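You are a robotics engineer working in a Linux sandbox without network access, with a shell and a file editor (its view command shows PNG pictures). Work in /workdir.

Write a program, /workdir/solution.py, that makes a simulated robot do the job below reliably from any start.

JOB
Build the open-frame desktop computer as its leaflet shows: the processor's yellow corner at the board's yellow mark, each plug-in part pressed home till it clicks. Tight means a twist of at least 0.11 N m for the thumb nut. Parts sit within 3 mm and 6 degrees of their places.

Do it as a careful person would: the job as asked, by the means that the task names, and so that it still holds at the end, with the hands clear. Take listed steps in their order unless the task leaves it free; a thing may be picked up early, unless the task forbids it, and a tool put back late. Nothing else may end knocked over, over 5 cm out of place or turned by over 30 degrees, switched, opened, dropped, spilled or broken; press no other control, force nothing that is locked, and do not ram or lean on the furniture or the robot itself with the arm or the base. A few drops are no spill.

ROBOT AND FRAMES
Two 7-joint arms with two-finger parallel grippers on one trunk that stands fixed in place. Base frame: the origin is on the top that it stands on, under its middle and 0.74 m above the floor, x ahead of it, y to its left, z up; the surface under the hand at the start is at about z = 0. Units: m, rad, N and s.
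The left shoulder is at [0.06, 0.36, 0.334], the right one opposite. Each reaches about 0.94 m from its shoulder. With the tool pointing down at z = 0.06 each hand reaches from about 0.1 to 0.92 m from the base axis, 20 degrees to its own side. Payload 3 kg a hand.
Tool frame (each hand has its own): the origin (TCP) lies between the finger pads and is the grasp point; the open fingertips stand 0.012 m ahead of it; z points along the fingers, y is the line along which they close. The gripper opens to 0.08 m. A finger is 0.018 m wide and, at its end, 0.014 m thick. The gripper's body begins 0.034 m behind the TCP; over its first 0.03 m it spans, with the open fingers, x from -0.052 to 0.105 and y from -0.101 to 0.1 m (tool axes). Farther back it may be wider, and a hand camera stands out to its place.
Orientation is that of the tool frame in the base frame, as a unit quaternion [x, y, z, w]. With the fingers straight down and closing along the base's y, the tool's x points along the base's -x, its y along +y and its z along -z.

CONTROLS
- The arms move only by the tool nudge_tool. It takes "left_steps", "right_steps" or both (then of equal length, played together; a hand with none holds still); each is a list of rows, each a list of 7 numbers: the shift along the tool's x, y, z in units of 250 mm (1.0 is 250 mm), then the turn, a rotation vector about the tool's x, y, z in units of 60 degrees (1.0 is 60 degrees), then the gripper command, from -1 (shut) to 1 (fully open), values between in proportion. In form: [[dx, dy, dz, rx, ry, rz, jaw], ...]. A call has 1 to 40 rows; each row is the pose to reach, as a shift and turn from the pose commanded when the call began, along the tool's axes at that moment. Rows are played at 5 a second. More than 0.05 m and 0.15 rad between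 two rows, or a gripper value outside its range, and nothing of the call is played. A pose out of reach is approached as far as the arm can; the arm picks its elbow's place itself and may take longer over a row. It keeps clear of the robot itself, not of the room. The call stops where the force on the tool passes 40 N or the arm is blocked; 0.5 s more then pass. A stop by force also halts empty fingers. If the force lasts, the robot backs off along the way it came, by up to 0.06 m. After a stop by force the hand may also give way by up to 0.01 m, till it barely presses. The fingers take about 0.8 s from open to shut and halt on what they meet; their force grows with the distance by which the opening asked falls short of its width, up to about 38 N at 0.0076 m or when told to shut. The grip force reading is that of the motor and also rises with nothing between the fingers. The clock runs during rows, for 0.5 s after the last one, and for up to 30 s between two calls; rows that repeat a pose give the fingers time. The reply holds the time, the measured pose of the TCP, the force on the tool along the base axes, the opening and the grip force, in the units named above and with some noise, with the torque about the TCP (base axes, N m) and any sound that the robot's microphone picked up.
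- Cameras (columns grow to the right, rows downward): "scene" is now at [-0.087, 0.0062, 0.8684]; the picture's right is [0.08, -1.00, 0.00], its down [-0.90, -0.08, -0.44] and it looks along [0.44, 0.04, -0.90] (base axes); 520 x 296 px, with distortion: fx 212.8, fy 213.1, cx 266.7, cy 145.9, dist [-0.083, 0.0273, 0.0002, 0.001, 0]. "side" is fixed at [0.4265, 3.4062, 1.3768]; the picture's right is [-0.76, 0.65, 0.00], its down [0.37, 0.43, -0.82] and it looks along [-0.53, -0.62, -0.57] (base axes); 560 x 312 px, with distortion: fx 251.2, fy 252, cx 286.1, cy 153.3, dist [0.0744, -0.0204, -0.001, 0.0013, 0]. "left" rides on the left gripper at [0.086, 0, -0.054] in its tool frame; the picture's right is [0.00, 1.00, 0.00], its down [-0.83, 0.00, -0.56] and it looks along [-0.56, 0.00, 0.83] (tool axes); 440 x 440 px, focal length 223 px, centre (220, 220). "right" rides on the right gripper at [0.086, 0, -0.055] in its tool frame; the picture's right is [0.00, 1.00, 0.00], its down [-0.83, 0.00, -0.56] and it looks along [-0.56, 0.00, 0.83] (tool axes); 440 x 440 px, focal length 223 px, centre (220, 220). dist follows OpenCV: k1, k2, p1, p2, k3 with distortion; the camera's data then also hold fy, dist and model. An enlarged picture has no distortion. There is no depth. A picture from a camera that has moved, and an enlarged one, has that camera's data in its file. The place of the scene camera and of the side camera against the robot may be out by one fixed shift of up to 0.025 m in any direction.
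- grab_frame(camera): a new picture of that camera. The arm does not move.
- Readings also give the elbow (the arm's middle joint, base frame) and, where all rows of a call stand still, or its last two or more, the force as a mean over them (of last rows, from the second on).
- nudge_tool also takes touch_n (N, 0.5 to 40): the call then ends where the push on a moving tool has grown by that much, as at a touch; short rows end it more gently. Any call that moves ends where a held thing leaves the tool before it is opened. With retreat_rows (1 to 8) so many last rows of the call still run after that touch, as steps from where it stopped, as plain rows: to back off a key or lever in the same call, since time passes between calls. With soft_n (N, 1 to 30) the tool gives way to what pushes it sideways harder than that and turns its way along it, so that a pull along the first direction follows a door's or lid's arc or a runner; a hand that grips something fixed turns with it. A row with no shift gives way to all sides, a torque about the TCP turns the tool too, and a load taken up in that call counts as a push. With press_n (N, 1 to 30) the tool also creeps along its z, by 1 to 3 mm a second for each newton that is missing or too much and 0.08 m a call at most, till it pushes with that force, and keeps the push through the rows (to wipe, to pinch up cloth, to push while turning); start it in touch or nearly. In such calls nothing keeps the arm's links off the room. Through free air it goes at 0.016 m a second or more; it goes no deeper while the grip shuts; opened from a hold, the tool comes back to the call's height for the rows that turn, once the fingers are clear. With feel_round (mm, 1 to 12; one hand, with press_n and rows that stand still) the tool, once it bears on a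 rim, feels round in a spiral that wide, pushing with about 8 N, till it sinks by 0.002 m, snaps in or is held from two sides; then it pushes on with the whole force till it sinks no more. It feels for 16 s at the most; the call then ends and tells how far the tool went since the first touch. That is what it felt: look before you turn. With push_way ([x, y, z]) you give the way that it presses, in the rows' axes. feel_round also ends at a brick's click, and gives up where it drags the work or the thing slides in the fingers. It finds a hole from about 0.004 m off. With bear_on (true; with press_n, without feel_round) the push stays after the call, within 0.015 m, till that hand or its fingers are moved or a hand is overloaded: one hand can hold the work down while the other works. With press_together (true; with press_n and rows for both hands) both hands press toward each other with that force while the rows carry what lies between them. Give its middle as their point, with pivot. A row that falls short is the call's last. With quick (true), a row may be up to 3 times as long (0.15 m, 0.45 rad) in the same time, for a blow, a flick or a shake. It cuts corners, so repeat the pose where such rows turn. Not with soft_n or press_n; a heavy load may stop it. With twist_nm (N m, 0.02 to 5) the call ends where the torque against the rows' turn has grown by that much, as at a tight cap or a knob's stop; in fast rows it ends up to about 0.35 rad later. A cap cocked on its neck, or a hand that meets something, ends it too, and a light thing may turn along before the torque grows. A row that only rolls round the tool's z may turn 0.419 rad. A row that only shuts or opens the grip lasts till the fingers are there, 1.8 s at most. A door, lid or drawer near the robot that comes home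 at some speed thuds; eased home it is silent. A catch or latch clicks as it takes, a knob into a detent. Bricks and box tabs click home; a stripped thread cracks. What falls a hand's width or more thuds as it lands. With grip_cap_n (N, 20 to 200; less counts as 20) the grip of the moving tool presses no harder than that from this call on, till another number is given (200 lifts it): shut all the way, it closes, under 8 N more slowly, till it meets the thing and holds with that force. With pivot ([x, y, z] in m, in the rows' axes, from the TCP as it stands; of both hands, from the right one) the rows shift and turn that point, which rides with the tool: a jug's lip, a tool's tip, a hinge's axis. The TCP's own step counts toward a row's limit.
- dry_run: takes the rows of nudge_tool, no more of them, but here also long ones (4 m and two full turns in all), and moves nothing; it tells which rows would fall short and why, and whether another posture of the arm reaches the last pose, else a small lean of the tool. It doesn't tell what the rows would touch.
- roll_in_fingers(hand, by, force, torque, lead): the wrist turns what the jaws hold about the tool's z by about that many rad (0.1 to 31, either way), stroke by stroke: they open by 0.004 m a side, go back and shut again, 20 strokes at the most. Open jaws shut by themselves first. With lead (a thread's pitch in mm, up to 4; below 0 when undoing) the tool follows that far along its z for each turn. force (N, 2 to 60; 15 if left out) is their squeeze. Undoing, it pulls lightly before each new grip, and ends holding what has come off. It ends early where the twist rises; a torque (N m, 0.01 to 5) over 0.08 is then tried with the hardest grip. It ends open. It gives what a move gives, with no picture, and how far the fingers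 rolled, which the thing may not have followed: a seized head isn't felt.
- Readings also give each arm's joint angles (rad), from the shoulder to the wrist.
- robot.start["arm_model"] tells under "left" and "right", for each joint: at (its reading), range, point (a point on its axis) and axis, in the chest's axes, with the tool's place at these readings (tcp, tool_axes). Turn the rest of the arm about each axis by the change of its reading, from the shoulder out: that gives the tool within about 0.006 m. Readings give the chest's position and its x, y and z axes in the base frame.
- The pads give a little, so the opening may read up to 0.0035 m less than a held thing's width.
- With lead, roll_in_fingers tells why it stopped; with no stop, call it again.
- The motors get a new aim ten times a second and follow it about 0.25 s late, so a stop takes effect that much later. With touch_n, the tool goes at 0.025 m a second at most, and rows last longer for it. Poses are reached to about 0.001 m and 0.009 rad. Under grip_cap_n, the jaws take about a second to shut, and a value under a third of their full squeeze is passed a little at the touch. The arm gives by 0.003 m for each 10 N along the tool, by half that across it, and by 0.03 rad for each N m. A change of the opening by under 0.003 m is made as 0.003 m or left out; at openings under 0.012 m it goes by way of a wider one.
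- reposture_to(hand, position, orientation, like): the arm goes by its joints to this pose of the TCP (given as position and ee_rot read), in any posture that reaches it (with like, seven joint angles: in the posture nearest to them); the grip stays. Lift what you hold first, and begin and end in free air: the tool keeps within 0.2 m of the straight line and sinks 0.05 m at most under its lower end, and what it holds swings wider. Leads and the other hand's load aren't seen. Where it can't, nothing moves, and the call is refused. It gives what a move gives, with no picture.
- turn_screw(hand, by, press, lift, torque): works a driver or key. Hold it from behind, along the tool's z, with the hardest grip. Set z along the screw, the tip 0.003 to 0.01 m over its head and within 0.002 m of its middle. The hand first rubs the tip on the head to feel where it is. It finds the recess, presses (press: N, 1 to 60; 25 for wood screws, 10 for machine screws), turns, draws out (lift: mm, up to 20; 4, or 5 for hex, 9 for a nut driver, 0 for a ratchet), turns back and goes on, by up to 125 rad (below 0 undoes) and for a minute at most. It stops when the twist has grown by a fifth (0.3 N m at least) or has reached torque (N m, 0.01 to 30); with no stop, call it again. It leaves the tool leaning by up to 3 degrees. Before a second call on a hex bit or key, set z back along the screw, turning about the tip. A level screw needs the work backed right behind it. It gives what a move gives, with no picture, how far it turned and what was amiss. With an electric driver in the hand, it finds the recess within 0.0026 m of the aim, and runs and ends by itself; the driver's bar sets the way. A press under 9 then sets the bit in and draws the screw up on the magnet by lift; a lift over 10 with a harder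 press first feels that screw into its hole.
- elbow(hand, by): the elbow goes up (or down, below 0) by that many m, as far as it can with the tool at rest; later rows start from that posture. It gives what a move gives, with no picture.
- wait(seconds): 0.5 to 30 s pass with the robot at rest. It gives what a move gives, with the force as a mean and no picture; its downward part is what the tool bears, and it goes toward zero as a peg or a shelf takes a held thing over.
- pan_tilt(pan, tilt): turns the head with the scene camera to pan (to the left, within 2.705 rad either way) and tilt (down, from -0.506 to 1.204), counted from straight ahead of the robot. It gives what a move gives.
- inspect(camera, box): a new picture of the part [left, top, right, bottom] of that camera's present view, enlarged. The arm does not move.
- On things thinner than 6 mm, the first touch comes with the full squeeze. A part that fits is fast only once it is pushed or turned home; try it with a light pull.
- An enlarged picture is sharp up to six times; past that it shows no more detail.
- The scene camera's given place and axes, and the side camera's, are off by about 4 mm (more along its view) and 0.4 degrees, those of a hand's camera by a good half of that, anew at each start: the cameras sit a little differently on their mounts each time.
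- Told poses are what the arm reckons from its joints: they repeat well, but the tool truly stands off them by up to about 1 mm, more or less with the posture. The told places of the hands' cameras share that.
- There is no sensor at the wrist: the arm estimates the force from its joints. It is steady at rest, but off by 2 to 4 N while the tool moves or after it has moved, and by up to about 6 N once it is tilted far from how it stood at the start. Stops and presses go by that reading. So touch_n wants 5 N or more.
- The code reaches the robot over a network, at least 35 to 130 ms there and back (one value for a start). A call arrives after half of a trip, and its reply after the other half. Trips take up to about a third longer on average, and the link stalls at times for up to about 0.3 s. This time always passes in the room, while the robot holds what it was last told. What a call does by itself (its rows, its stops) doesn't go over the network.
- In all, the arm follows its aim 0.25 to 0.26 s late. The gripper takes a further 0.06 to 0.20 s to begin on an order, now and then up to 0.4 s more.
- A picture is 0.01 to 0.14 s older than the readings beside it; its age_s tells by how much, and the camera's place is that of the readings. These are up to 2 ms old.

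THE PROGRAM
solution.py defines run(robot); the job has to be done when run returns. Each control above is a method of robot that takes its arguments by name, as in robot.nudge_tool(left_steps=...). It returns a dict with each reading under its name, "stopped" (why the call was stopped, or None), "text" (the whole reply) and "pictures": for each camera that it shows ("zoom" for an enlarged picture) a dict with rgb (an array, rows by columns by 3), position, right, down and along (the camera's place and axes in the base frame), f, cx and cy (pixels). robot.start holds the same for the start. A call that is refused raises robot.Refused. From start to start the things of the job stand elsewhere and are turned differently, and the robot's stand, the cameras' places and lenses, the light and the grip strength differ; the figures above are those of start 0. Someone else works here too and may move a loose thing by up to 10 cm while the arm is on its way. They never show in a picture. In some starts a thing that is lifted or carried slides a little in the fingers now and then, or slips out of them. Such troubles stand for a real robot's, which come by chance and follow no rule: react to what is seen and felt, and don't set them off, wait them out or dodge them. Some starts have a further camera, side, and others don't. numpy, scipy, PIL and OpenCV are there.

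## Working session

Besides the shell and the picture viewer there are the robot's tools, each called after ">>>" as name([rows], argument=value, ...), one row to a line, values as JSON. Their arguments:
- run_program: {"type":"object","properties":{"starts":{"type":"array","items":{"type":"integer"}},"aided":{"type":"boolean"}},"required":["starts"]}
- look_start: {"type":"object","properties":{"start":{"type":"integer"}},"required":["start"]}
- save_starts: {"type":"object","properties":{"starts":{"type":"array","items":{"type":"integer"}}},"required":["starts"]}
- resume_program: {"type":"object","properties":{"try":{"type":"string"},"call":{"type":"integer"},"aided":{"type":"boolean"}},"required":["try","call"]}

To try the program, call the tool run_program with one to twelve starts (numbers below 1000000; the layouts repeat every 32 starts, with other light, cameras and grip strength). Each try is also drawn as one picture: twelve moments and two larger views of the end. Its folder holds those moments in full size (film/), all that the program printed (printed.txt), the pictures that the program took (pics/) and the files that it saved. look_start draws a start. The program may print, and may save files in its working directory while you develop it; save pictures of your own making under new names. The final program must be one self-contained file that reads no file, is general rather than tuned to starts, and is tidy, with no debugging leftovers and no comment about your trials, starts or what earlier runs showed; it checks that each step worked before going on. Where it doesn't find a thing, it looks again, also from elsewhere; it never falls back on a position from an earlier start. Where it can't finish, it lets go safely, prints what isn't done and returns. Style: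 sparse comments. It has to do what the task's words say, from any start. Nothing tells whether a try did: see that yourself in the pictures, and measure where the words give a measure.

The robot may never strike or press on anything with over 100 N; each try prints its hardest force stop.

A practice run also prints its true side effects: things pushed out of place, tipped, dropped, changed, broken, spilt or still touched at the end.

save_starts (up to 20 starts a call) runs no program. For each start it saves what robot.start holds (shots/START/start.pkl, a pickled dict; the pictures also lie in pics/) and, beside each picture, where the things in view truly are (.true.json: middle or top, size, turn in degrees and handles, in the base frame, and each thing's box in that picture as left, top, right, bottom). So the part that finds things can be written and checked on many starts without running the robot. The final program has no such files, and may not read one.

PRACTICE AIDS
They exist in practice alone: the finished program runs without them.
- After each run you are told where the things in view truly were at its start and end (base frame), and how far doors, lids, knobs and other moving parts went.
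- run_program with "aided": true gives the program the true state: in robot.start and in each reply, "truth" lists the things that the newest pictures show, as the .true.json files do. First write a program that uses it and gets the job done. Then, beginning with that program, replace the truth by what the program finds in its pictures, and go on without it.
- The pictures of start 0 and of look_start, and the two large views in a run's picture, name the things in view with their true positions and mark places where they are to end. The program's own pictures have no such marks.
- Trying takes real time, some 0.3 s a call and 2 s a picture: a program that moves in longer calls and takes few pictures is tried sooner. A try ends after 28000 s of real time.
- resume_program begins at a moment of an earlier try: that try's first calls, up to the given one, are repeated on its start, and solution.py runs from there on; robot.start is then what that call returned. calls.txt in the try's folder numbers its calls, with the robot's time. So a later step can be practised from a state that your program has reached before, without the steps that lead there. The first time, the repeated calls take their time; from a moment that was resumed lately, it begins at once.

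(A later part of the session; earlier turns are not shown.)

```bash
cd /workdir && tail -40 runs/042_start42/full.txt | cut -c1-1500; sed -n 1,120p dev/p1_fit.py
```

```text
left_moment: [0.14, 0.43, 0.07]
left_grip_width: 0.0
left_finger_force: 24.8
left_joint angles: [0.0, -1.136, 0.002, 2.539, -0.002, 1.742, 0.003]
left_elbow: [-0.192, 0.3601, 0.5418]
right_position: [0.2346, -0.4477, 0.1591]
right_ee_rot: [-0.004, 0.85, 0.005, -0.526]
right_contact_force: [-0.3, -1.9, -0.5]
right_mean force: [-0.23, -1.92, -0.42]
right_moment: [0.07, 0.06, 0.01]
right_grip_width: 0.0116
right_finger_force: 0.1
right_joint angles: [-0.232, 0.047, -0.014, 2.67, -0.213, 1.522, -0.113]
right_elbow: [0.1541, -0.383, 0.6459]
chest position: [-0.0, 0.0, 0.334]
chest axes: [[1.0, 0.0, 0.0], [0.0, 1.0, 0.0], [0.0, 0.0, 1.0]]
head pan, tilt: [0.002, 1.051]
#2175 inspect {'camera': 'right', 'box': [134.3463163153444, 134.3463163153444, 305.65368368465556, 305.65368368465556]} 
2.57 times; it has an f, cx and cy of its own
#2176 reposture_to {'hand': 'right', 'position': [0.26, -0.36, 0.48], 'like': [0.00016897922543867468, -1.1395823164489627, 2.6254762056149134e-05, 2.541288780469935, -3.478611558804983e-05, 1.7398603185815666, 0.00013761893015460682], 'orientation': [0.0, 1.0, 0.0, 6.123233995736766e-17]} 
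t: 3930.9
left_position: [0.2603, 0.3601, 0.48]
left_ee_rot: [-0.002, 1.0, 0.002, -0.002]
left_contact_force: [1.4, 1.7, 0.8]
left_moment: [0.11, 0.41, 0.02]
left_grip_width: 0.0
left_finger_force: 25.3
left_joint angles: [0.0, -1.136, 0.002, 2.539, -0.002, 1.742, 0.003]
left_elbow: [-0.192, 0.3601, 0.5418]
right_position: [0.2594, -0.3592, 0.4803]
right_ee_rot: [-0.002, 1.0, 0.0, 0.002]
right_contact_force: [-1.0, -1.6, 0.7]
right_moment: [0.12, -0.16, 0.08]
right_grip_width: 0.0116
right_finger_force: 0.2
right_joint angles: [-0.003, -1.145, 0.003, 2.543, 0.003, 1.738, -0.005]
right_elbow: [-0.1942, -0.359, 0.54]
chest position: [-0.0, 0.0, 0.334]
chest axes: [[1.0, -0.0001, 0.0], [0.0001, 1.0, 0.0], [0.0, 0.0, 1.0]]
head pan, tilt: [0.002, 1.051]
# ---------------------------------------------------------------- shapes and their fit to pictures

def features(rgb):
    c = np.log(np.asarray(rgb, np.float32) + 12)
    r, g, b = c[..., 0], c[..., 1], c[..., 2]
    return np.stack([0.3 * r + 0.5 * g + 0.2 * b, r - g, 0.5 * (r + g) - b], -1)


# Tones as `features` gives them: brightness, red against green, yellow against blue.
PAINT = dict(
    any=None, table=(4.78, 0.02, 0.06), frame=(3.97, 0, -0.05), stripe=(4.75, 0.58, 0.68), pcb=(4.25, -0.38, 0.08),
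    gold=(4.7, 0.22, 0.7), cream=(5.15, 0.03, 0.13), black=(4.0, 0, 0.02), steel=(5.0, 0.03, 0.08),
    red=(4.15, 1.3, 0.8), teal=(4.2, -1.15, -0.48), orange=(4.9, 0.62, 0.87), purple=(4.4, 0.7, -0.5),
    yellow=(5.1, 0.25, 1.15), rack=(4.75, 0.32, 0.61), white=(5.38, 0.03, 0.09), blue=(4.1, -0.35, -0.6),
    green=(4.6, -0.8, 0.25), fins=(4.8, 0.03, 0.08), mouth=None, finger=None)
PAINTS = list(PAINT)
TONES = np.array([c or (0, 0, 0) for c in PAINT.values()])
KNOWN = np.array([c is not None for c in PAINT.values()])
TELLING = KNOWN & np.array([p != 'steel' for p in PAINTS])
TABLE, GOLD, FINS = (PAINTS.index(p) for p in ('table', 'gold', 'fins'))
PALE = np.array([p in ('cream', 'white') for p in PAINTS])
HALO = 1.0  # pixels by which blur may swell or shrink an outline


class Solid:
    """A convex body. Edges blunter than `crease` degrees count only where they are its outline."""

    def __init__(self, points, paint, crease=40.0, weight=1.0):
        self.points = np.asarray(points, float)
        self.paint, self.crease, self.weight = paint, crease, weight
        hull = ConvexHull(self.points)
        planes = hull.equations
        self.planes = planes[np.unique(planes.round(5), axis=0, return_index=True)[1]]
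        self.edges = []
        for i, (corners, others) in enumerate(zip(hull.simplices, hull.neighbors)):
            for k, j in enumerate(others):
                if j > i and planes[i, :3] @ planes[j, :3] < 0.99999:
                    self.edges.append((*self.points[np.delete(corners, k)], planes[i, :3], planes[j, :3]))

    def moved(self, T):
        return Solid(apply(T, self.points), self.paint, self.crease, self.weight)


def box(x0, x1, y0, y1, z0, z1, paint, bevel=0.0, **more):
    corners = np.array(list(itertools.product((x0, x1), (y0, y1), (z0, z1))), float)
    if not bevel:
        return Solid(corners, paint, **more)
    inward = np.sign(corners.mean(0) - corners) * bevel
    return Solid(np.vstack([corners + inward * m for m in 1 - np.eye(3)]), paint, crease=80.0, **more)


def prism(outline, z0, z1, paint, **more):
    return Solid([(x, y, z) for x, y in outline for z in (z0, z1)], paint, **more)


def circle(x, y, r, n=24):
    a = np.arange(n) * 2 * np.pi / n
    return np.c_[x + r * np.cos(a), y + r * np.sin(a)]


def lathe(x, y, profile, paint, n=24, **more):
    return Solid([(*p, z) for r, z in profile for p in circle(x, y, r, n)], paint, **more)


def disc(x, y, r, z, paint, n=24, **more):
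    return prism(circle(x, y, r, n), z - 0.02, z, paint, **more)


def rounded(x0, x1, y0, y1, r):
    return np.vstack([circle(x, y, r, 16) for x in (x0 + r, x1 - r) for y in (y0 + r, y1 - r)])


class Shape:
    def __init__(self, solids, step=2.0):
        self.solids = list(solids)
        self.planes = np.vstack([s.planes for s in self.solids])
        self.first = np.cumsum([0] + [len(s.planes) for s in self.solids])
        self.paint = np.array([PAINTS.index(s.paint) for s in self.solids])
        self.middles = np.array([s.points.mean(0) for s in self.solids])
        self.radii = np.array([norm(s.points - m, axis=1).max() for s, m in zip(self.solids, self.middles)])
        self.points = np.vstack([s.points for s in self.solids])
        self.middle, self.half = (self.points.min(0) + self.points.max(0)) / 2, np.ptp(self.points, axis=0) / 2
        self.radius = norm(self.points - self.middle, axis=1).max()
        rows = []
        for i, s in enumerate(self.solids):
            for a, b, n1, n2 in s.edges:
                length = norm(b - a)
                if length > 0.25 and s.weight:
                    n = max(1, round(length / step))
                    sharp = n1 @ n2 < np.cos(np.radians(s.crease))
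                    share = s.weight * min(1.0, 1.5 * length / n / step)
                    rows += [np.r_[a + (b - a) * (k + 0.5) / n, (b - a) / length, n1, n2, sharp, share, i]
                             for k in range(n)]
        self.samples = np.array(rows).reshape(-1, 15)
        self.edges = self.samples[:, :3].T.copy()

    def distance(self, P):
        """A lower bound on each point's distance; below zero inside."""
        heights = self.planes[:, :3] @ P.T + self.planes[:, 3:]
        if len(P) < 60:
            return np.maximum.reduceat(heights, self.first[:-1]).min(0)
        return np.min([heights[a:b].max(0) for a, b in zip(self.first, self.first[1:])], 0)

    def cast(self, eye, rays):
        """Distance, paint and face normal of the first hit of each unit ray."""
        far = np.full(len(rays), np.inf)
        paint, normal = np.zeros(len(rays), int), np.zeros((len(rays), 3))
        to = self.middles - eye
        near = (to * to).sum(1) - (rays @ to.T) ** 2 < self.radii ** 2
        for i in np.flatnonzero(near.any(0)):
            ids = np.flatnonzero(near[:, i])
            planes = self.planes[self.first[i]:self.first[i + 1]]
            slope = rays[ids] @ planes[:, :3].T
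            t = -(planes[:, :3] @ eye + planes[:, 3]) / np.where(np.abs(slope) < 1e-9, 1e-9, slope)
            entry = np.where(slope < -1e-9, t, -np.inf)
            face, enter = entry.argmax(1), entry.max(1)
            hit = (enter < np.where(slope >= -1e-9, t, np.inf).min(1)) & (enter > 0) & (enter < far[ids])
            far[ids[hit]], paint[ids[hit]], normal[ids[hit]] = enter[hit], self.paint[i], planes[face[hit], :3]
        return far, paint, normal
```

View /workdir/v/a.png

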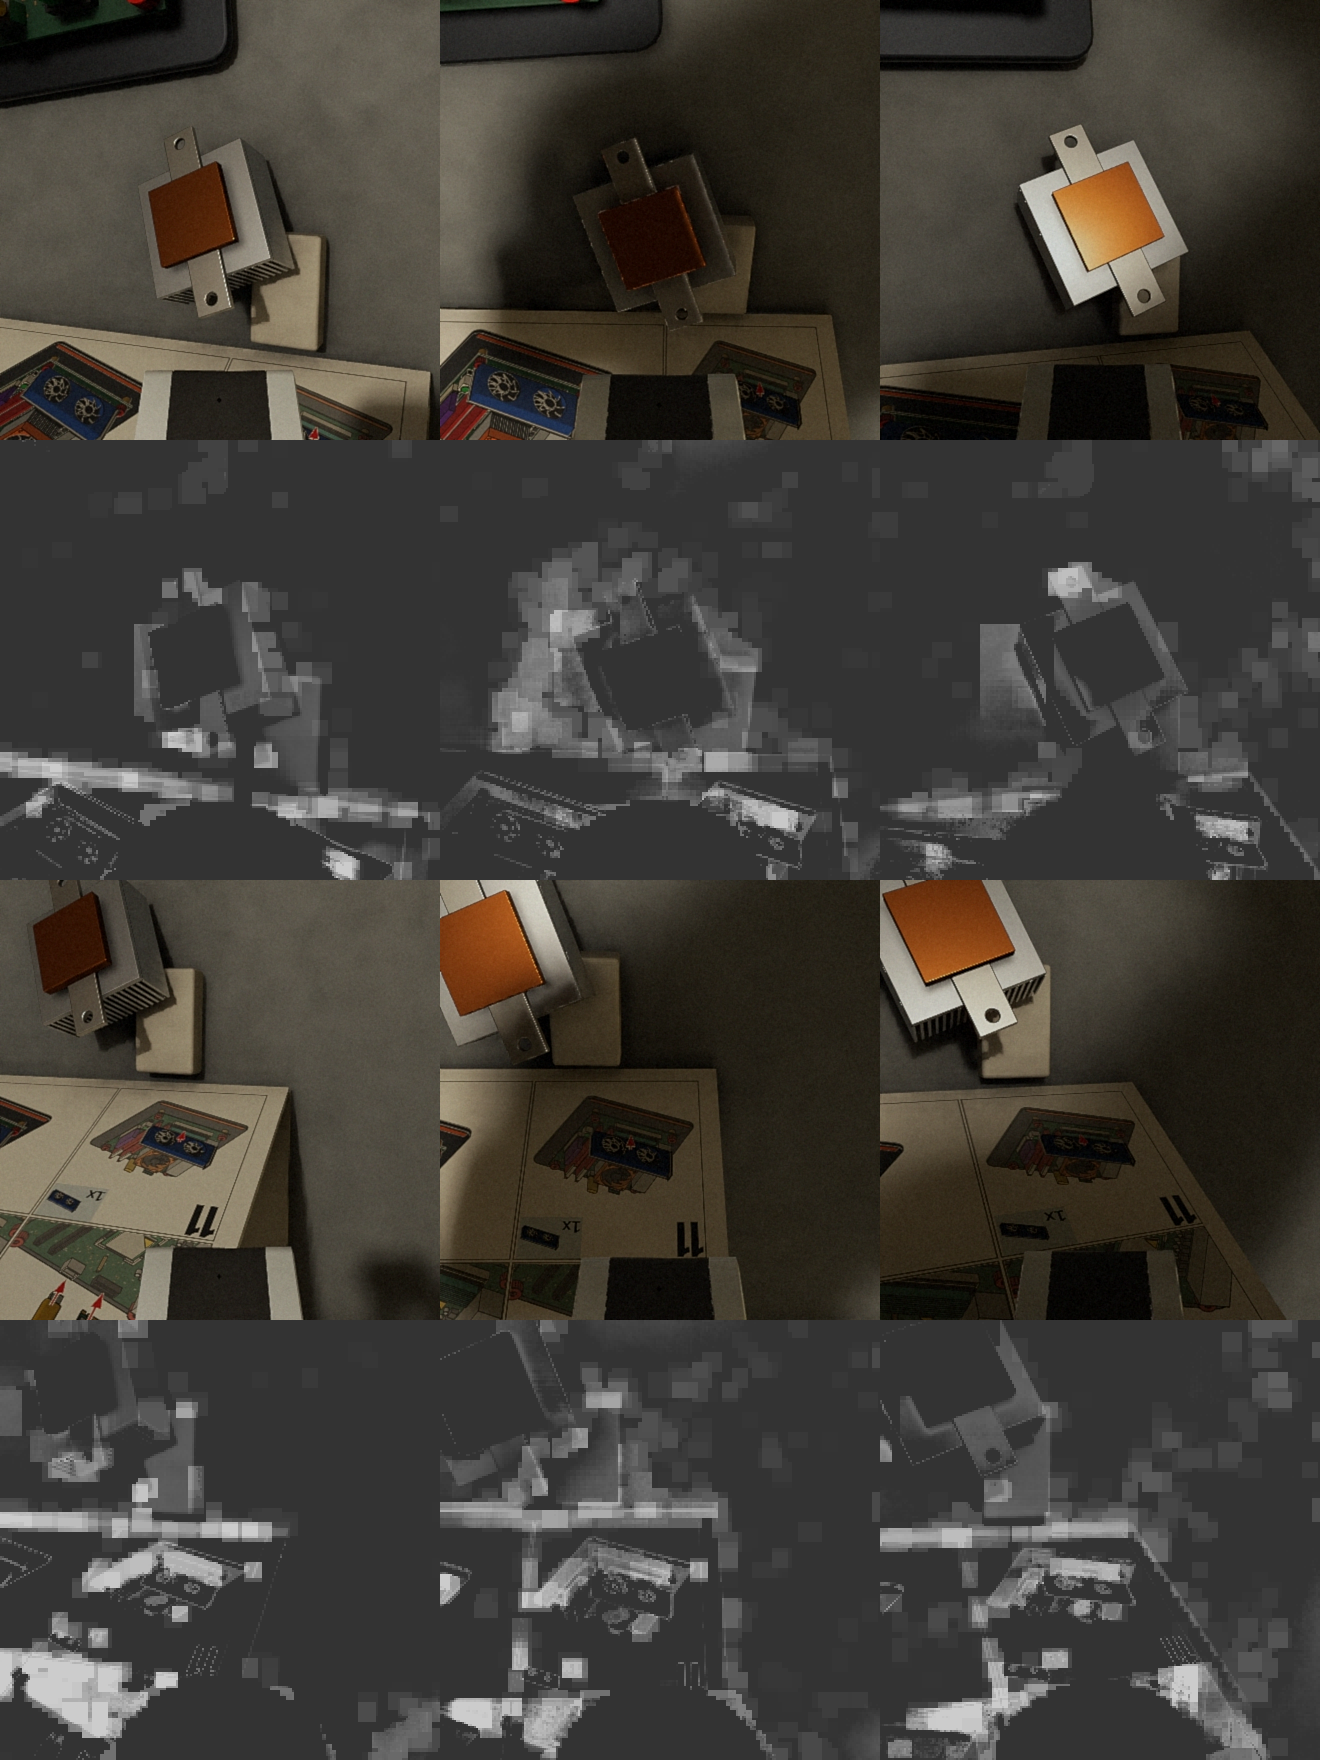

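```bash
cd /workdir && sed -n 120,330p dev/p1_fit.py
```

```text
class View:
    """A picture with its camera's pose T, and the (shape, pose) pairs known to stand in it."""

    def __init__(self, picture, T, others=()):
        self.rgb = np.ascontiguousarray(picture['rgb'], np.uint8)
        self.f, self.c = picture['f'], np.array([picture['cx'], picture['cy']]) - 0.5
        self.T, self.others, self.moving, self.close = T, list(others), {}, False
        self.size = np.array(self.rgb.shape[1::-1])
        self.blurred = {}

    def tones(self, blur):
        if blur not in self.blurred:
            self.blurred[blur] = features(cv2.GaussianBlur(self.rgb.astype(np.float32), (0, 0), blur))
        return self.blurred[blur]

    def project(self, P):
        Q = apply(inv(self.T), P)
        return Q[..., :2] / np.maximum(Q[..., 2:], 1.0) * self.f + self.c

    def rays(self, uv):
        xy = (np.asarray(uv, float) - self.c) / self.f
        return unit(np.concatenate([xy, np.ones_like(xy[..., :1])], -1) @ self.T[:3, :3].T)

    def on_level(self, uv, z):
        rays = self.rays(uv)
        return self.T[:3, 3] + rays * ((z - self.T[2, 3]) / np.minimum(rays[..., 2:], -1e-3))

    def inside(self, uv, margin=2.0):
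        return ((uv >= margin) & (uv <= self.size - 1 - margin)).all(-1)

    def sample(self, uv, blur=0.8):
        flat = uv.reshape(-1, 2).astype(np.float32)
        grid = np.vstack([flat, np.zeros((256 - len(flat) % 256, 2), np.float32)]).reshape(-1, 256, 2)
        out = cv2.remap(self.tones(blur), grid, None, cv2.INTER_LINEAR, borderMode=cv2.BORDER_REPLICATE)
        return out.reshape(-1, 3)[:len(flat)].reshape(*uv.shape[:-1], 3)

    def cast(self, uv, things):
        rays = self.rays(uv)
        far, paint = np.full(len(rays), np.inf), np.zeros(len(rays), int)
        normal, which = np.zeros((len(rays), 3)), np.full(len(rays), -1)
        for i, (shape, T) in enumerate(things):
            d, p, n = shape.cast(apply(inv(T), self.T[:3, 3]), rays @ T[:3, :3])
            hit = d < far
            far[hit], paint[hit], normal[hit], which[hit] = d[hit], p[hit], n[hit] @ T[:3, :3].T, i
        return far, paint, normal, which


class Outline:
    """The edges that a shape at pose T shows in a view, with the change of tone expected across each."""

    def __init__(self, shape, T, view, ground='any', most=900):
        s = shape.samples
        sight = apply(inv(T), view.T[:3, 3]) - s[:, :3]
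        a, b = (s[:, 6:9] * sight).sum(1) > 0, (s[:, 9:12] * sight).sum(1) > 0
        keep = ((a != b) | (a & b & (s[:, 12] > 0))) & view.inside(view.project(apply(T, s[:, :3])), 4)
        s = s[keep]
        if len(s) > most:
            s = s[np.random.default_rng(0).choice(len(s), most, replace=False)]
        P = apply(T, s[:, :3])
        uv = view.project(P)
        along = view.project(apply(T, s[:, :3] + s[:, 3:6])) - uv
        across = unit(along) @ np.array([[0.0, 1.0], [-1.0, 0.0]])
        far = norm(P - view.T[:3, 3], axis=1)
        aside = np.maximum(0.8, 0.15 * view.f / far)[:, None] * across
        things = [(shape, T)] + view.others
        (d1, p1, n1, w1), (d2, p2, n2, w2) = (view.cast(uv + k * aside, things) for k in (-1, 1))
        slack = 1.0 + 4 * far / view.f
        own = ((w1 == 0) & (d1 < far + 3 * slack)) | ((w2 == 0) & (d2 < far + 3 * slack))
        seen = own & (view.cast(uv, things)[0] > far - 0.6) & (np.minimum(d1, d2) > far - 3 * slack)
        p1, p2 = (np.where(w < 0, PAINTS.index(ground), p) for p, w in ((p1, w1), (p2, w2)))
        flush = (p1 == p2) & ((n1 * n2).sum(1) > 0.9)
        keep = seen & ~flush & (norm(along, axis=1) > 0.3 * view.f / far)
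        change = (TONES[p2] - TONES[p1]) * (KNOWN[p1] & KNOWN[p2])[:, None]
        change[:, 0] *= (PALE[p1] | PALE[p2]) & (np.abs(change[:, 0]) > 0.7)
        self.view, self.points, self.uv, self.across = view, s[keep, :3], uv[keep], across[keep]
        self.change = (unit(change) * (norm(change, axis=1) > 0.3)[:, None])[keep]
        self.glare = ((p2 == GOLD) * 1.0 - (p1 == GOLD))[keep, None]
        self.weight = (s[:, 13] * np.where(p1 == p2, 0.35, 1.0))[keep]
        if view.close and keep.any():
            evened = self.weight / ((self.across @ self.across.T) ** 8 @ self.weight + 6) ** 0.7
            self.weight = evened * self.weight.sum() / evened.sum()
        self.scale = (view.f / far)[keep]
        self.outward = ((w1 == 0) * 1.0 - (w2 == 0))[keep]
        self.samples = s[keep]  #dbg

    def strength(self, step):
        """How well changes of tone `step` (samples, places, 3) pass for these edges."""
        size = norm(step, axis=-1)
        agree = (step * self.change[:, None]).sum(-1) / (size + 1e-6)
        agree = np.where(self.glare * step[..., 0] > 0.8 * size, np.maximum(agree, 0.3), agree)
        signed = self.change.any(1)[:, None]
        return size * np.where(signed, np.clip(0.45 + agree, 0, 1), 1.0)

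    def profile(self, reach, stride):
        k = np.arange(-reach - 1, reach + 2) * stride
        tones = self.view.sample(self.uv[:, None] + k[:, None] * self.across[:, None], round(0.7 * stride, 1))
        return self.strength(tones[:, 2:] - tones[:, :-2])

    def slopes(self, T, axes):
        """Pixels that each edge moves across itself per mm or degree of a twist in the frame `axes`."""
        P = apply(inv(axes) @ T, self.points)
        return np.stack([((self.view.project(apply(axes @ twist(0.05 * e), P)) - self.uv) * self.across).sum(1)
                         for e in np.eye(6)], 1) / 0.05


def soft(strength):
    return strength ** 2 / (strength ** 2 + 0.12 ** 2)


def peaks(outline, reach, stride):
    r = outline.profile(reach + 1, stride)
    left, mid, right = r[:, :-2], r[:, 1:-1], r[:, 2:]
    k = np.arange(-reach, reach + 1)
    value = np.where((mid >= left) & (mid > right), mid / (mid + 0.25) * np.exp(-(k / reach) ** 2), 0)
    i, j = np.arange(len(r)), value.argmax(1)
    a, b, c = left[i, j], mid[i, j], right[i, j]
    return (k[j] + 0.5 * (c - a) / np.maximum(2 * b - a - c, 1e-6)) * stride, soft(b) * (value[i, j] > 0)


class Fit:
    def __init__(self, T, score, count):
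        self.T, self.score = T, score * count / (count + 4)


def refine(shape, T, views, free, ground='any', frame=None, reach=(1.5, 0.8, 0.5, 0.4)):
    """Least-squares fit of the edges. `free`: how far the pose may be off along the six axes of `frame`."""
    free = np.maximum(np.r_[free, HALO], 1e-4)
    local = pose(*shape.middle) if frame is None else inv(T) @ frame
    total, score, count = np.zeros(7), 0.0, 0.0
    for span in reach:
        outlines = [o for o in (Outline(shape, T, v, ground) for v in views) if len(o.uv) > 3]
        if not outlines:
            return Fit(T, 0.0, 0.0)
        axes, rows = T @ local, []
        for o in outlines:
            pixels = max(2.0, span * np.median(o.scale))
            stride = max(1.0, round(pixels / 6))
            offset, found = peaks(o, int(np.ceil(pixels / stride)), stride)
            trust = np.full(len(o.uv), min(1.0, 100 / o.weight.sum()) / (0.4 * max(1.0, span * np.median(o.scale))) ** 2)
            rows.append(np.c_[o.slopes(T, axes), o.outward, offset, found, o.weight, trust, np.full(len(o.uv), pixels)])
        rows = np.vstack(rows)
        J, (offset, found, weight, trust, pixels) = rows[:, :7], rows[:, 7:].T
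        step = np.zeros(7)
        for width in (1.0, 0.6, 0.4, 0.3, 0.3):
            w = trust * weight * found / (1 + ((offset - J @ step) / (width * pixels)) ** 2) ** 2
            step = np.linalg.solve(J.T * w @ J + np.diag(free ** -2.0), J.T * w @ offset - total / free ** 2)
        T, total[:6] = rigid(axes @ twist(step[:6]) @ inv(local)), total[:6] + step[:6]
        good = found * np.exp(-((offset - J @ step) / (0.6 * pixels)) ** 2)
        score, count = (weight * good).sum() / weight.sum(), weight.sum()
    return Fit(T, score, count)


def scan(shape, T, views, shifts, ground='any', grain=1.0, most=300):
    """Scores the shape at pose T moved by each of `shifts`; `grain` is their spacing."""
    total, count = np.zeros(len(shifts)), 8.0
    for view in views:
        o = Outline(shape, T, view, ground, most)
        if len(o.uv) < 4:
            continue
        stride = max(1.0, round(0.6 * grain * np.median(o.scale)))
        uv = view.project(apply(T, o.points)[:, None] + shifts)
        a, b = (view.sample(uv + k * stride * o.across[:, None], round(0.7 * stride, 1)) for k in (-1, 1))
        total += o.weight @ (soft(0.6 * o.strength(b - a)) * view.inside(uv))
        count += o.weight.sum()
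    return total / count


def off_colour(shape, T, views):
    """How far the hues on the shape's faces are from their paints."""
    errors = []
    for view in views:
        corners = view.project(apply(T, shape.points))
        uv = np.random.default_rng(0).uniform(corners.min(0), corners.max(0), (2500, 2))
        uv = uv[view.inside(uv)]
        _, paint, _, which = view.cast(uv, [(shape, T)] + view.others)
        for p in np.unique(paint[(which == 0) & KNOWN[paint]]):
            seen = uv[(which == 0) & (paint == p)]
            if len(seen) > 10:
                errors.append(norm(np.median(view.sample(seen), 0)[1:] - TONES[p, 1:]))
    return np.mean(errors or [1.0])


def grid(spans, grain):
    return np.array(list(itertools.product(*(np.arange(-round(s / grain), round(s / grain) + 1) * grain
                                             for s in spans))))


def search(shape, guesses, views, shifts, free, ground='any', grain=1.0, frame=None, tries=3):
    """Tries each guess at each shift and refines the best few."""
    ranked = []
    for T in guesses:
        scores = scan(shape, T, views, shifts, ground, grain)
        for _ in range(max(1, tries // len(guesses))):
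            best = shifts[scores.argmax()]
            ranked.append((scores.max(), shifted(T, *best)))
            scores[norm(shifts[:, :2] - best[:2], axis=1) < 1.5 * grain] = 0
    ranked.sort(key=lambda pair: -pair[0])
    reach = tuple(r for r in (4.0, 2.5) if r < 1.6 * grain) + (1.5, 0.8, 0.5, 0.4)
    fits = [refine(shape, T, views, free, ground, frame, reach) for score, T in ranked[:tries]
            if score >= ranked[0][0] - abs(ranked[0][0]) / 2]
    return max(fits, key=lambda fit: fit.score)
```

```bash
cd /workdir && sed -n 1,400p dev/p7_job.py
```

```text
# ---------------------------------------------------------------- the job

# Where else to try, along and across the hand, when a part rests on the rim of its seat.
ASIDE = [(0, 0), (1.3, 0), (-1.3, 0), (0, 1.2), (0, -1.2), (2.6, 0), (-2.6, 0)]


def leaning(thing, angle, heading):
    """The thing's pose tipped by that angle, its lowest point staying level."""
    axis = pose(rz=heading)[:3, 1]
    T = pose(*thing.middle) @ twist(np.r_[0, 0, 0, angle * axis]) @ pose(*-thing.middle) @ thing.T
    return shifted(T, z=thing.points[:, 2].min() - apply(T, thing.part.shape.points)[:, 2].min())


class Stroke:
    """One turn of the hand round a nut, from the roll `low` to `high`."""

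    def __init__(self, board, tool, hold, low, high):
        self.board, self.hold, self.low, self.high, self.span = board, hold, low, high, high - low
        self.worth = min(self.span, 54) - max(0, 40 - self.span) - 1.5 * abs(hold[0]) - abs(hold[1]) / 1.5
        angles = np.linspace(low, high, int(self.span / (8.4 if any(hold) else 23.5)) + 2)
        self.on_board = [inv(board.T) @ tool @ pose(rz=angle) @ nut_hold(*hold) for angle in angles]

    @property
    def poses(self):
        return [self.board.T @ T for T in self.on_board]

    def turn(self, arm, sink=0.0, **options):
        """Grips, turns while it sinks by `sink`, lets go and turns back; tells whether the turn got to its end."""
        arm.move(shifted(self.poses[0], z=0.4 * sink))
        arm.open_to(0)
        heights = sink * np.linspace(0.4, -0.6, len(self.poses))
        arrived = arm.move(*[shifted(T, z=z) for T, z in zip(self.poses, heights)][1:], **options)
        arm.open_to(NUT_OPENING)
        arm.move(*(T for T in self.poses[-2::-1] if gap(T, self.poses[0])[1] <= gap(arm.aim, self.poses[0])[1]))
        return arrived

    def repeat(self, arm, angle):
        """Turns by at least that angle, and tells by how much."""
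        rows = [(T, 0) for T in self.poses + self.poses[-1:]] + [(T, NUT_OPENING) for T in self.poses[::-1] + self.poses[:1]]
        count = 40 // len(rows)
        calls = int(np.ceil(angle / (count * self.span)))
        for _ in range(calls):
            if not arm.play(rows * count):
                arm.open_to(NUT_OPENING)
                arm.move(self.poses[0])
        return calls * count * self.span


class Job:
    def __init__(self, robot):
        self.robot, self.bench, self.seats, self.doubts = robot, Bench(robot), [], []
        self.at_hand, self.missing, self.moves = None, None, 0

    def list_seats(self):
        frame, board = self.bench.frame, self.bench.board
        self.seats = [
            *(Seat(SPACER, frame, (x, y, 12), 26) for x, y in STUDS), Seat(BOARD, frame, (0, 0, 29), 12.2),
            *(Seat(NUT, board, (x, y, 0), 9.2) for x, y in STUDS),
            Seat(DRIVE, board, (-14, -47, 3), 4.3, 2.8), Seat(PROCESSOR, board, (-10, 12, 3), 2.9, 3.2),
            Seat(STICK, board, (4, 73, 2.5), 9.5), Seat(WIRELESS, board, (-36, 73, 1.5), 5.5),
            Seat(SINK, board, (-10, 12, 7.3), 7), Seat(FAN, board, (-10, 12, 41.8), 5.6),
            Seat(MEMORY, board, (35, 4, 2), 5.4, 3.8), Seat(MEMORY, board, (56, 4, 2), 5.4, 3.8),
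            Seat(BUTTON, board, (76, -46, 1.5), 7.5), Seat(POWER, board, (77, 4, 2), 10), Seat(CARD, board, (-11, -71, 2.5), 9)]

    def build(self):
        while self.seats:
            self.fill(self.seats[0])
            checkpoint(self, len(self.seats) - 1, self.seats.pop(0))  #dbg
            continue  #dbg
            del self.seats[0]

    def fill(self, seat):
        bench, troubles = self.bench, 0
        bench.refused, bench.barren, self.moves = [], [], 0
        for _ in range(14):
            try:
                self.recover()
                loose = [thing for thing in bench.things if thing.part is seat.part and not thing.fitted]
                self.at_hand = thing = min(loose, key=lambda t: gap(t.T, seat.T)[0]) if loose else bench.seek(seat.part)
                if self.fell_in(thing, seat) or self.set_in(self.take(thing, seat), seat):
                    return self.note_fitted(thing, seat)
            except Lost:
                self.write_off(seat)
            except Trouble as trouble:  #dbg
                log('TROUBLE', trouble)  #dbg
                troubles += 1  #dbg
                if troubles > 2:  #dbg
                    raise  #dbg
                bench.refused = []  #dbg
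                if not any(arm.held for arm in bench.arms):  #dbg
                    self.write_off(seat)  #dbg
            except Trouble:
                troubles += 1
                if troubles > 2:
                    raise
                bench.refused = []
                if not any(arm.held for arm in bench.arms):
                    self.write_off(seat)
        raise Trouble(f'the {seat.part.name} would not go in')

    def write_off(self, seat):
        """Forgets where the part at hand is, and notes where to look for it."""
        lost = self.at_hand
        if lost in self.bench.things and not lost.fitted:
            log('LOST', lost.part.name, show(lost.T))  #dbg
            self.bench.things.remove(lost)
            hints = [lost.T]
            if isinstance(lost.on, Arm):
                hints = [T for T in (lost.origin, seat.T) if norm((lost.T - T)[:2, 3]) < 12 and T[2, 3] > 6]
            elif lost.doubtful:
                self.bench.barren.append(lost.middle)
            self.missing = lost.part, lost.middle, hints

    def recover(self):
        for arm in self.bench.arms:
            if arm.held:
                self.put_down(arm)
        if self.missing:
            for arm in self.bench.arms:
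                arm.rise()
            self.bench.seek(*self.missing)
            self.missing = None

    def note_fitted(self, thing, seat):
        thing.put(seat.T, seat.base)
        thing.fitted = True
        if seat.part is BOARD:
            thing.put(thing.T, None)
            self.bench.board = thing
            self.bench.frame.put(self.bench.frame.T, thing)
            for other in self.seats[1:]:
                other.base = thing

    def fell_in(self, thing, seat):
        """A part that has dropped into its seat needs no more than a press."""
        clicks = self.bench.clicks
        for T in equals(seat.part, seat.T):
            off = untwist(inv(T) @ thing.T)
            if thing.part is SPACER and norm(thing.middle - apply(T, SPACER.shape.middle)) < 4 and abs(thing.T[2, 2]) > 0.98:
                return True
            if thing.part is not NUT and np.abs(off[:2]).max() < 1.6 and off[2] < seat.mouth - 0.8 and norm(off[3:]) < 4:
                seat.local = inv(seat.base.T) @ T
                thing.put(T, None)
                if seat.clicks:
                    self.press(thing)
                return self.bench.clicks > clicks or not seat.clicks
        return False

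    # ---- looking closely

    def viewpoint(self, arm, tool, height):
        """Goes to a place above and beside the pose that is `height` short of the tool's."""
        self.bench.use(arm)
        q = arm.posture(tool, arm.space(hands=False), False)[1]
        if q is None:
            return False
        space, options = arm.space(), []
        for k, (x, y) in enumerate([(-60, 0), (-35, 40), (-35, -40), (0, 50), (0, -50), (45, 0), (0, 0)]):
            free, above, angles = arm.lifted(tool @ pose(x, y, -height), q, space, 20, -tool[:3, 2])
            if not arm.chain.line(angles, tool @ pose(z=(inv(tool) @ above)[2, 3])):
                free = -np.inf
            options.append((min(free, 15) - k / 2, above, angles))
            if free > 14:
                break
        free, above, q = max(options, key=lambda option: option[0])
        return np.isfinite(free) and arm.go(above, q)

    def come_near(self, arm, goal):
        return arm.glide(goal @ pose(z=min(0.0, (inv(goal) @ arm.aim)[2, 3])), goal)

    def locate(self, thing, views, reach, leans=(), spins=1):
        """Corrects the pose of a part from pictures; it may have tipped by any of `leans`."""
        part, shape, middle = thing.part, thing.part.shape, thing.middle
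        self.bench.dress(views, thing)
        spin = 0 if part.turns == 0 and abs(thing.T[2, 2]) > 0.9 else min(4.0, 150 / part.radius)
        axes, shifts = pose(*middle), grid((reach, reach, 1.5), 1.5)

        def best(poses, loose):
            guesses = [turned(T, middle, rz=k * spin) for T in poses for k in (range(-spins, spins + 1) if spin else (0,))]
            free = (3, 3, 3, 4, 4, spin) if loose else (3, 3, 1, 0.3, 0.3, spin)
            return search(shape, guesses, views, shifts, free, 'table', 1.5, axes, 3 + 3 * loose)

        askew = np.abs(thing.T[2, :3]).max() < 0.999 and (part.turns or abs(thing.T[2, 2]) > 0.04)
        fit = best([thing.T], askew)
        if leans and fit.score < 0.75:
            tipped = best([leaning(thing, angle, heading) for angle in leans for heading in range(0, 360, 45)], True)
            log('  tipped', tipped.score, show(tipped.T), 'plain', fit.score)  #dbg
            fit = tipped if tipped.score > fit.score + 0.1 else fit
        if part in (PROCESSOR, BUTTON) and thing.on is None:
            fits = [fit] + [search(shape, [fit.T @ turn], views, grid((3, 3, 0), 1.5), (3, 3, 1, 0.3, 0.3, 2), 'table', 1.5, axes)
                            for turn in part.rivals]
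            log('  rivals', [(round(f.score, 2), round(off_colour(shape, f.T, views), 2)) for f in fits])  #dbg
            fit = max(fits, key=lambda option: option.score - off_colour(shape, option.T, views) + 0.02 * (option is fit))
        log('locate', part.name, fit.score, round(off_colour(shape, fit.T, views), 2), show(fit.T), 'moved', untwist(inv(axes) @ fit.T @ inv(thing.T) @ axes))  #dbg
        dump('loc', self.robot, views, shape, thing.T, fit.T)  #dbg
        if fit.score > 0.35:
            thing.put(fit.T, thing.on)
        return fit.score > 0.35

    def regard(self, arm):
        """Corrects the pose of the held part, which may have slid down or swung in the fingers."""
        thing = arm.held
        views = self.bench.dress([arm.frame_on(np.vstack([thing.points, thing.points + 6 * DOWN]), 5)], thing)
        shape, T, long = thing.part.shape, thing.T, thing.part.radius > 35
        tilt = min(0.5, (thing.part.radius / 60) ** 2)
        fit = refine(shape, T, views, (0.6, 0.4, 0.3, tilt, tilt, tilt), 'any', arm.T)
        down = unit(DOWN - DOWN @ arm.T[:3, 1] * arm.T[:3, 1])
        slides, lead = np.outer(np.arange(-1, max(1.0, self.depth(arm)), 0.5), down), 0.1
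        for swings, shifts, free in [(range(-8, 9, 2) if long else [0], slides, (0.4, 0.4, 2, tilt, 2 if long else tilt, tilt)),
                                     (range(-42, 43, 3), grid((12, 0, 12), 1) @ arm.T[:3, :3].T, (2, 0.4, 2, tilt, 3, tilt))]:
            slid = search(shape, [arm.T @ pose(ry=angle) @ thing.local for angle in swings], views, shifts, free, 'any', 1, arm.T, 6)
            log('regard', thing.part.name, fit.score, untwist(inv(arm.T) @ fit.T @ inv(thing.local))[[0, 1, 2, 4]], slid.score, untwist(inv(arm.T) @ slid.T @ inv(thing.local))[[0, 1, 2, 4]], 'SLID' * int(slid.score > fit.score + lead))  #dbg
            fit = slid if slid.score > fit.score + lead else fit
            if fit.score > 0.5:
                break
            lead = 0.25 if fit.score > 0.35 else 0.1
        dump('held', self.robot, views, shape, T, fit.T)  #dbg
        if fit.score < 0.28:
            self.put_down(arm)
        thing.put(fit.T, arm)

    def depth(self, arm):
        """How far the fingertips reach past the held part's near face."""
        part, local = arm.held.part, arm.held.local
        line = apply(inv(local), [(x, 0, z) for z in np.arange(-22, 12, 0.5) for x in (-7, 0, 7)])
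        within = ((line > part.body[:, 0]) & (line < part.body[:, 1])).all(1)
        return 34 - within.argmax() // 3 * 0.5 if within.any() else 0.0

    # ---- taking

    def plan(self, thing, seat, attempt):
        """Direct, by way of the other hand, or first to a roomier place, whichever is easiest."""
        planner = Planner(self.bench, thing)
        plan, least = planner.direct(seat), planner.least(seat, *self.bench.arms)
        if plan.cost > least + 8:
            plan = min(plan, planner.relayed(seat), key=lambda option: option.cost)
        excess = plan.cost - least - 5.5 * (plan.second is not None)
        allowed = 5 + 6 * self.moves + 8 * (thing.on is not None) - 3 * max(0, attempt - 2)
        if excess > allowed:
            rough = planner.rough()
            log('excess', excess, allowed, 'rough', rough.cost)  #dbg
            plan = rough if rough.cost + allowed - 3 < excess else plan
        return plan

    def take(self, thing, seat):
        self.at_hand = thing
        for attempt in range(9):
            plan = self.plan(thing, seat, attempt)
            if plan.arm is None:
                break
            arm, grip = plan.arm, plan.grip
            log('plan', thing.part.name, plan.cost, arm.side, 'grip', show(grip.T), 'depth', grip.depth, 'open', plan.opening, show(plan.tool), plan.second and show(plan.second.T))  #dbg
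            thing.put(plan.tool @ inv(grip.T), thing.on)
            if self.grasp(arm, thing, grip, plan.opening):
                arm.move(shifted(arm.aim, z=30), touch_n=25)
                arm.rise()
                if grip.rough:
                    self.moves += 1
                    self.put_down(arm)
                self.regard(arm)
                return arm if plan.second is None else self.hand_over(arm, seat)
        if seat is self.seats[0] and not thing.doubtful:
            self.make_room(thing)
        raise Trouble(f'no grip on the {thing.part.name}')

    def make_room(self, thing):
        """Lays aside the loose part that keeps the hand from the thing."""
        loose = [other for other in self.bench.things if other is not thing and other.part.body is not None and not other.fitted]
        loose.sort(key=lambda other: other.part.shape.distance(apply(inv(other.T), thing.points)).min())
        self.bench.refused = []
        for other in loose[:3]:
            if Planner(self.bench, thing, without=[other]).rough().arm:
                log('MAKE ROOM', other.part.name)  #dbg
                self.put_down(self.take(other, next(seat for seat in self.seats[::-1] if seat.part is other.part)), thing)

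    def examine(self, arm, thing, grip, opening):
        """Looks at the thing and its neighbours from two places; tells whether the grip still suits."""
        planned, back = thing.T @ grip.T, grip.depth + 18
        leans = (7, 14, 21) if thing.part in (PROCESSOR, CARD) and thing.on is None else ()
        views, offered = [arm.frame_on(thing.points, 14)], thing.on is arm.other
        if not (offered or self.locate(thing, views, 9, leans) or self.locate(thing, views, 12, (), 4)):
            if thing.on is self.bench.holder and self.bench.find_base(thing.on) > 4:
                return False
            raise Lost
        thing.doubtful = False
        for other in self.bench.things:
            if (other is not thing and other.on is None and other.part is not FOOTING and other.part is not REST
                    and clearance(hand_shape(round(opening)), planned, [(other.part.shape, other.T)]) < 5 and other.part.radius < 100):
                self.locate(other, [arm.frame_on(other.points, 10)], 4.5)
        tool = thing.T @ grip.T
        if not near(tool, planned, 20, 14):
            return False
        if not self.come_near(arm, tool @ pose(z=-back)):
            self.bench.refused.append((arm, tool))
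            return False
        if not self.locate(thing, views + [arm.frame_on(thing.points, 8)], 3):
            if offered:
                return False
            raise Lost
        tool = thing.T @ grip.T
        log('room', room_for(tool, opening, self.bench.standing(thing)))  #dbg
        if offered and between(arm.other.grip, grip) < -1:
            return False
        return near(tool, planned, 20, 14) and room_for(tool, opening, self.bench.standing(thing)) > -0.3

    def grasp(self, arm, thing, grip, opening):
        arm.open_to(max(opening, 50))
        if self.viewpoint(arm, thing.T @ grip.T, grip.depth + 18):
            if not self.examine(arm, thing, grip, opening):
                return False
            tool = thing.T @ grip.T
            arm.open_to(opening)
            arm.move(tool @ pose(z=-grip.depth - 6), tool, step=4, touch_n=7)
            if near(arm.T, tool, np.clip(0.3 * grip.depth, 1.5, 3.5), 2):
                self.ease(arm)
                arm.open_to(0)
                log('width', arm.width, 'for', grip.width, 'N', arm.squeeze, untwist(inv(tool) @ arm.T)[:3])  #dbg
                if (-0.6 * grip.width if grip.rough else -3.5) < arm.width - grip.width < 1.5:
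                    self.attach(arm, thing, grip)
                    return True
                if arm.width < 0.7 and thing.on is not arm.other:
                    self.bench.refused.append((arm, tool))
                    arm.open_to(opening)
                    arm.move(arm.aim @ pose(z=-grip.depth - 18), step=8)
                    raise Lost
                arm.open_to(opening)
            log('MISSED', untwist(inv(tool) @ arm.T))  #dbg
            arm.move(arm.aim @ pose(z=-grip.depth - 18), step=8)
        self.bench.refused.append((arm, thing.T @ grip.T))
        return False

    def attach(self, arm, thing, grip):
        """The pads centre the part and square it."""
        off = untwist(inv(arm.T) @ thing.T @ grip.T) * (1, 0, 1, 0, thing.part.radius > 15, 0)
        thing.origin, arm.attitude = (thing.origin, arm.home) if thing.on is arm.other else (thing.T, arm.aim)
        thing.local, thing.on = twist(off) @ inv(grip.T), arm
        if grip.rough:
            thing.local = shifted(thing.local, y=-apply(thing.local, thing.part.body.mean(1))[1])

    def hand_over(self, giver, seat):
        thing, taker = giver.held, giver.other
        seconds = Planner(self.bench, thing).seconds(seat, taker)
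        for attempt in range(4):
            cost, grip = min(((cost + tightness(between(giver.grip, second) + 0.7), second) for cost, second in seconds),
                             key=lambda pair: pair[0], default=(np.inf, None))
            taker.park()
            before, meetings = thing.local, self.meetings(giver, grip) if np.isfinite(cost) else []
            if not meetings:
                break
            T, q = meetings[attempt % len(meetings)]
            if not giver.go(T @ inv(before), q):
                continue
            self.regard(giver)
            if near(before, thing.local, 15, 10) and between(giver.grip, grip) > -0.7 and self.grasp(taker, thing, grip, grip.width + 10):
                giver.open_to(loosened(giver.width + 2))
                giver.move(giver.aim @ pose(z=-40), step=8)
                giver.glide(giver.aim @ pose(z=-70))
                giver.park()
                self.regard(taker)
                return taker
        taker.park()
        self.put_down(giver)

    def meetings(self, giver, grip):
        """Poses of the held part at which the other hand can take it, with the giver's joint angles."""
        thing, taker = giver.held, giver.other
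        turns = Rotation.random(4000, random_state=0).as_matrix()
        liking = sum(turns @ G[:3, 2] @ unit(np.array([0.3, -np.sign(arm.home[1, 3]), -1]))
                     for arm, G in ((giver, inv(thing.local)), (taker, grip.T)))
        options = []
        for k, i in enumerate(np.argsort(-liking)[:240:8]):
            T = pose(380 + 60 * (k % 2), 0, 220 + 60 * (k % 3))
            T[:3, :3] = turns[i]
            T = T @ pose(*-thing.part.shape.middle)
            cost, q = giver.posture(T @ inv(thing.local), giver.space(taker.q), True, False)
            if q is not None:
                options.append((cost + taker.posture(T @ grip.T, taker.space(q, False), False, False)[0], T, q))
        options.sort(key=lambda option: option[0])
        log('meetings', np.array([o[0] for o in options]))  #dbg
        return [(T, q) for cost, T, q in options[:3] if np.isfinite(cost)]

    def put_down(self, arm, away=None):
        """Lays the held part on a free patch of the bench, to be found anew; if it can, as it was picked up."""
        thing, bench = arm.held, self.bench
        log('PUT DOWN', thing.part.name)  #dbg
        bench.use(arm)
        spots = np.r_[300.0, 0, 10] + grid((260, 500, 0), 20)
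        free = np.min([box_distance(spots, *b) for b in bench.boxes() + bench.room] + [ball_distance(spots, STAND) - 100], 0)
        stretch = np.maximum(0, np.abs(norm(spots[:, None, :2] - SHOULDERS, axis=-1) - 490) - 150).sum(1)
        liking = np.minimum(free - thing.part.radius, 70) - norm(spots[:, :2] - arm.T[:2, 3], axis=1) / 20 - stretch / 6
        if away:
            liking += np.minimum(0, norm(spots - away.middle, axis=1) - thing.part.radius - 130)
        opening = min(80, arm.width + 30)
        for attitude in arm.attitude, arm.home:
            tools = (self.laying(arm, attitude, spot, opening) for spot in spots[np.argsort(-liking)[:120:4]])
            for tool in itertools.islice((tool for tool in tools if tool is not None), 4):
                if arm.go(shifted(tool, z=70)):
                    arm.move(shifted(tool, z=20), step=8, touch_n=10)
                    arm.move(shifted(tool, z=-12), step=3, touch_n=6)
                    arm.open_to(opening)
```

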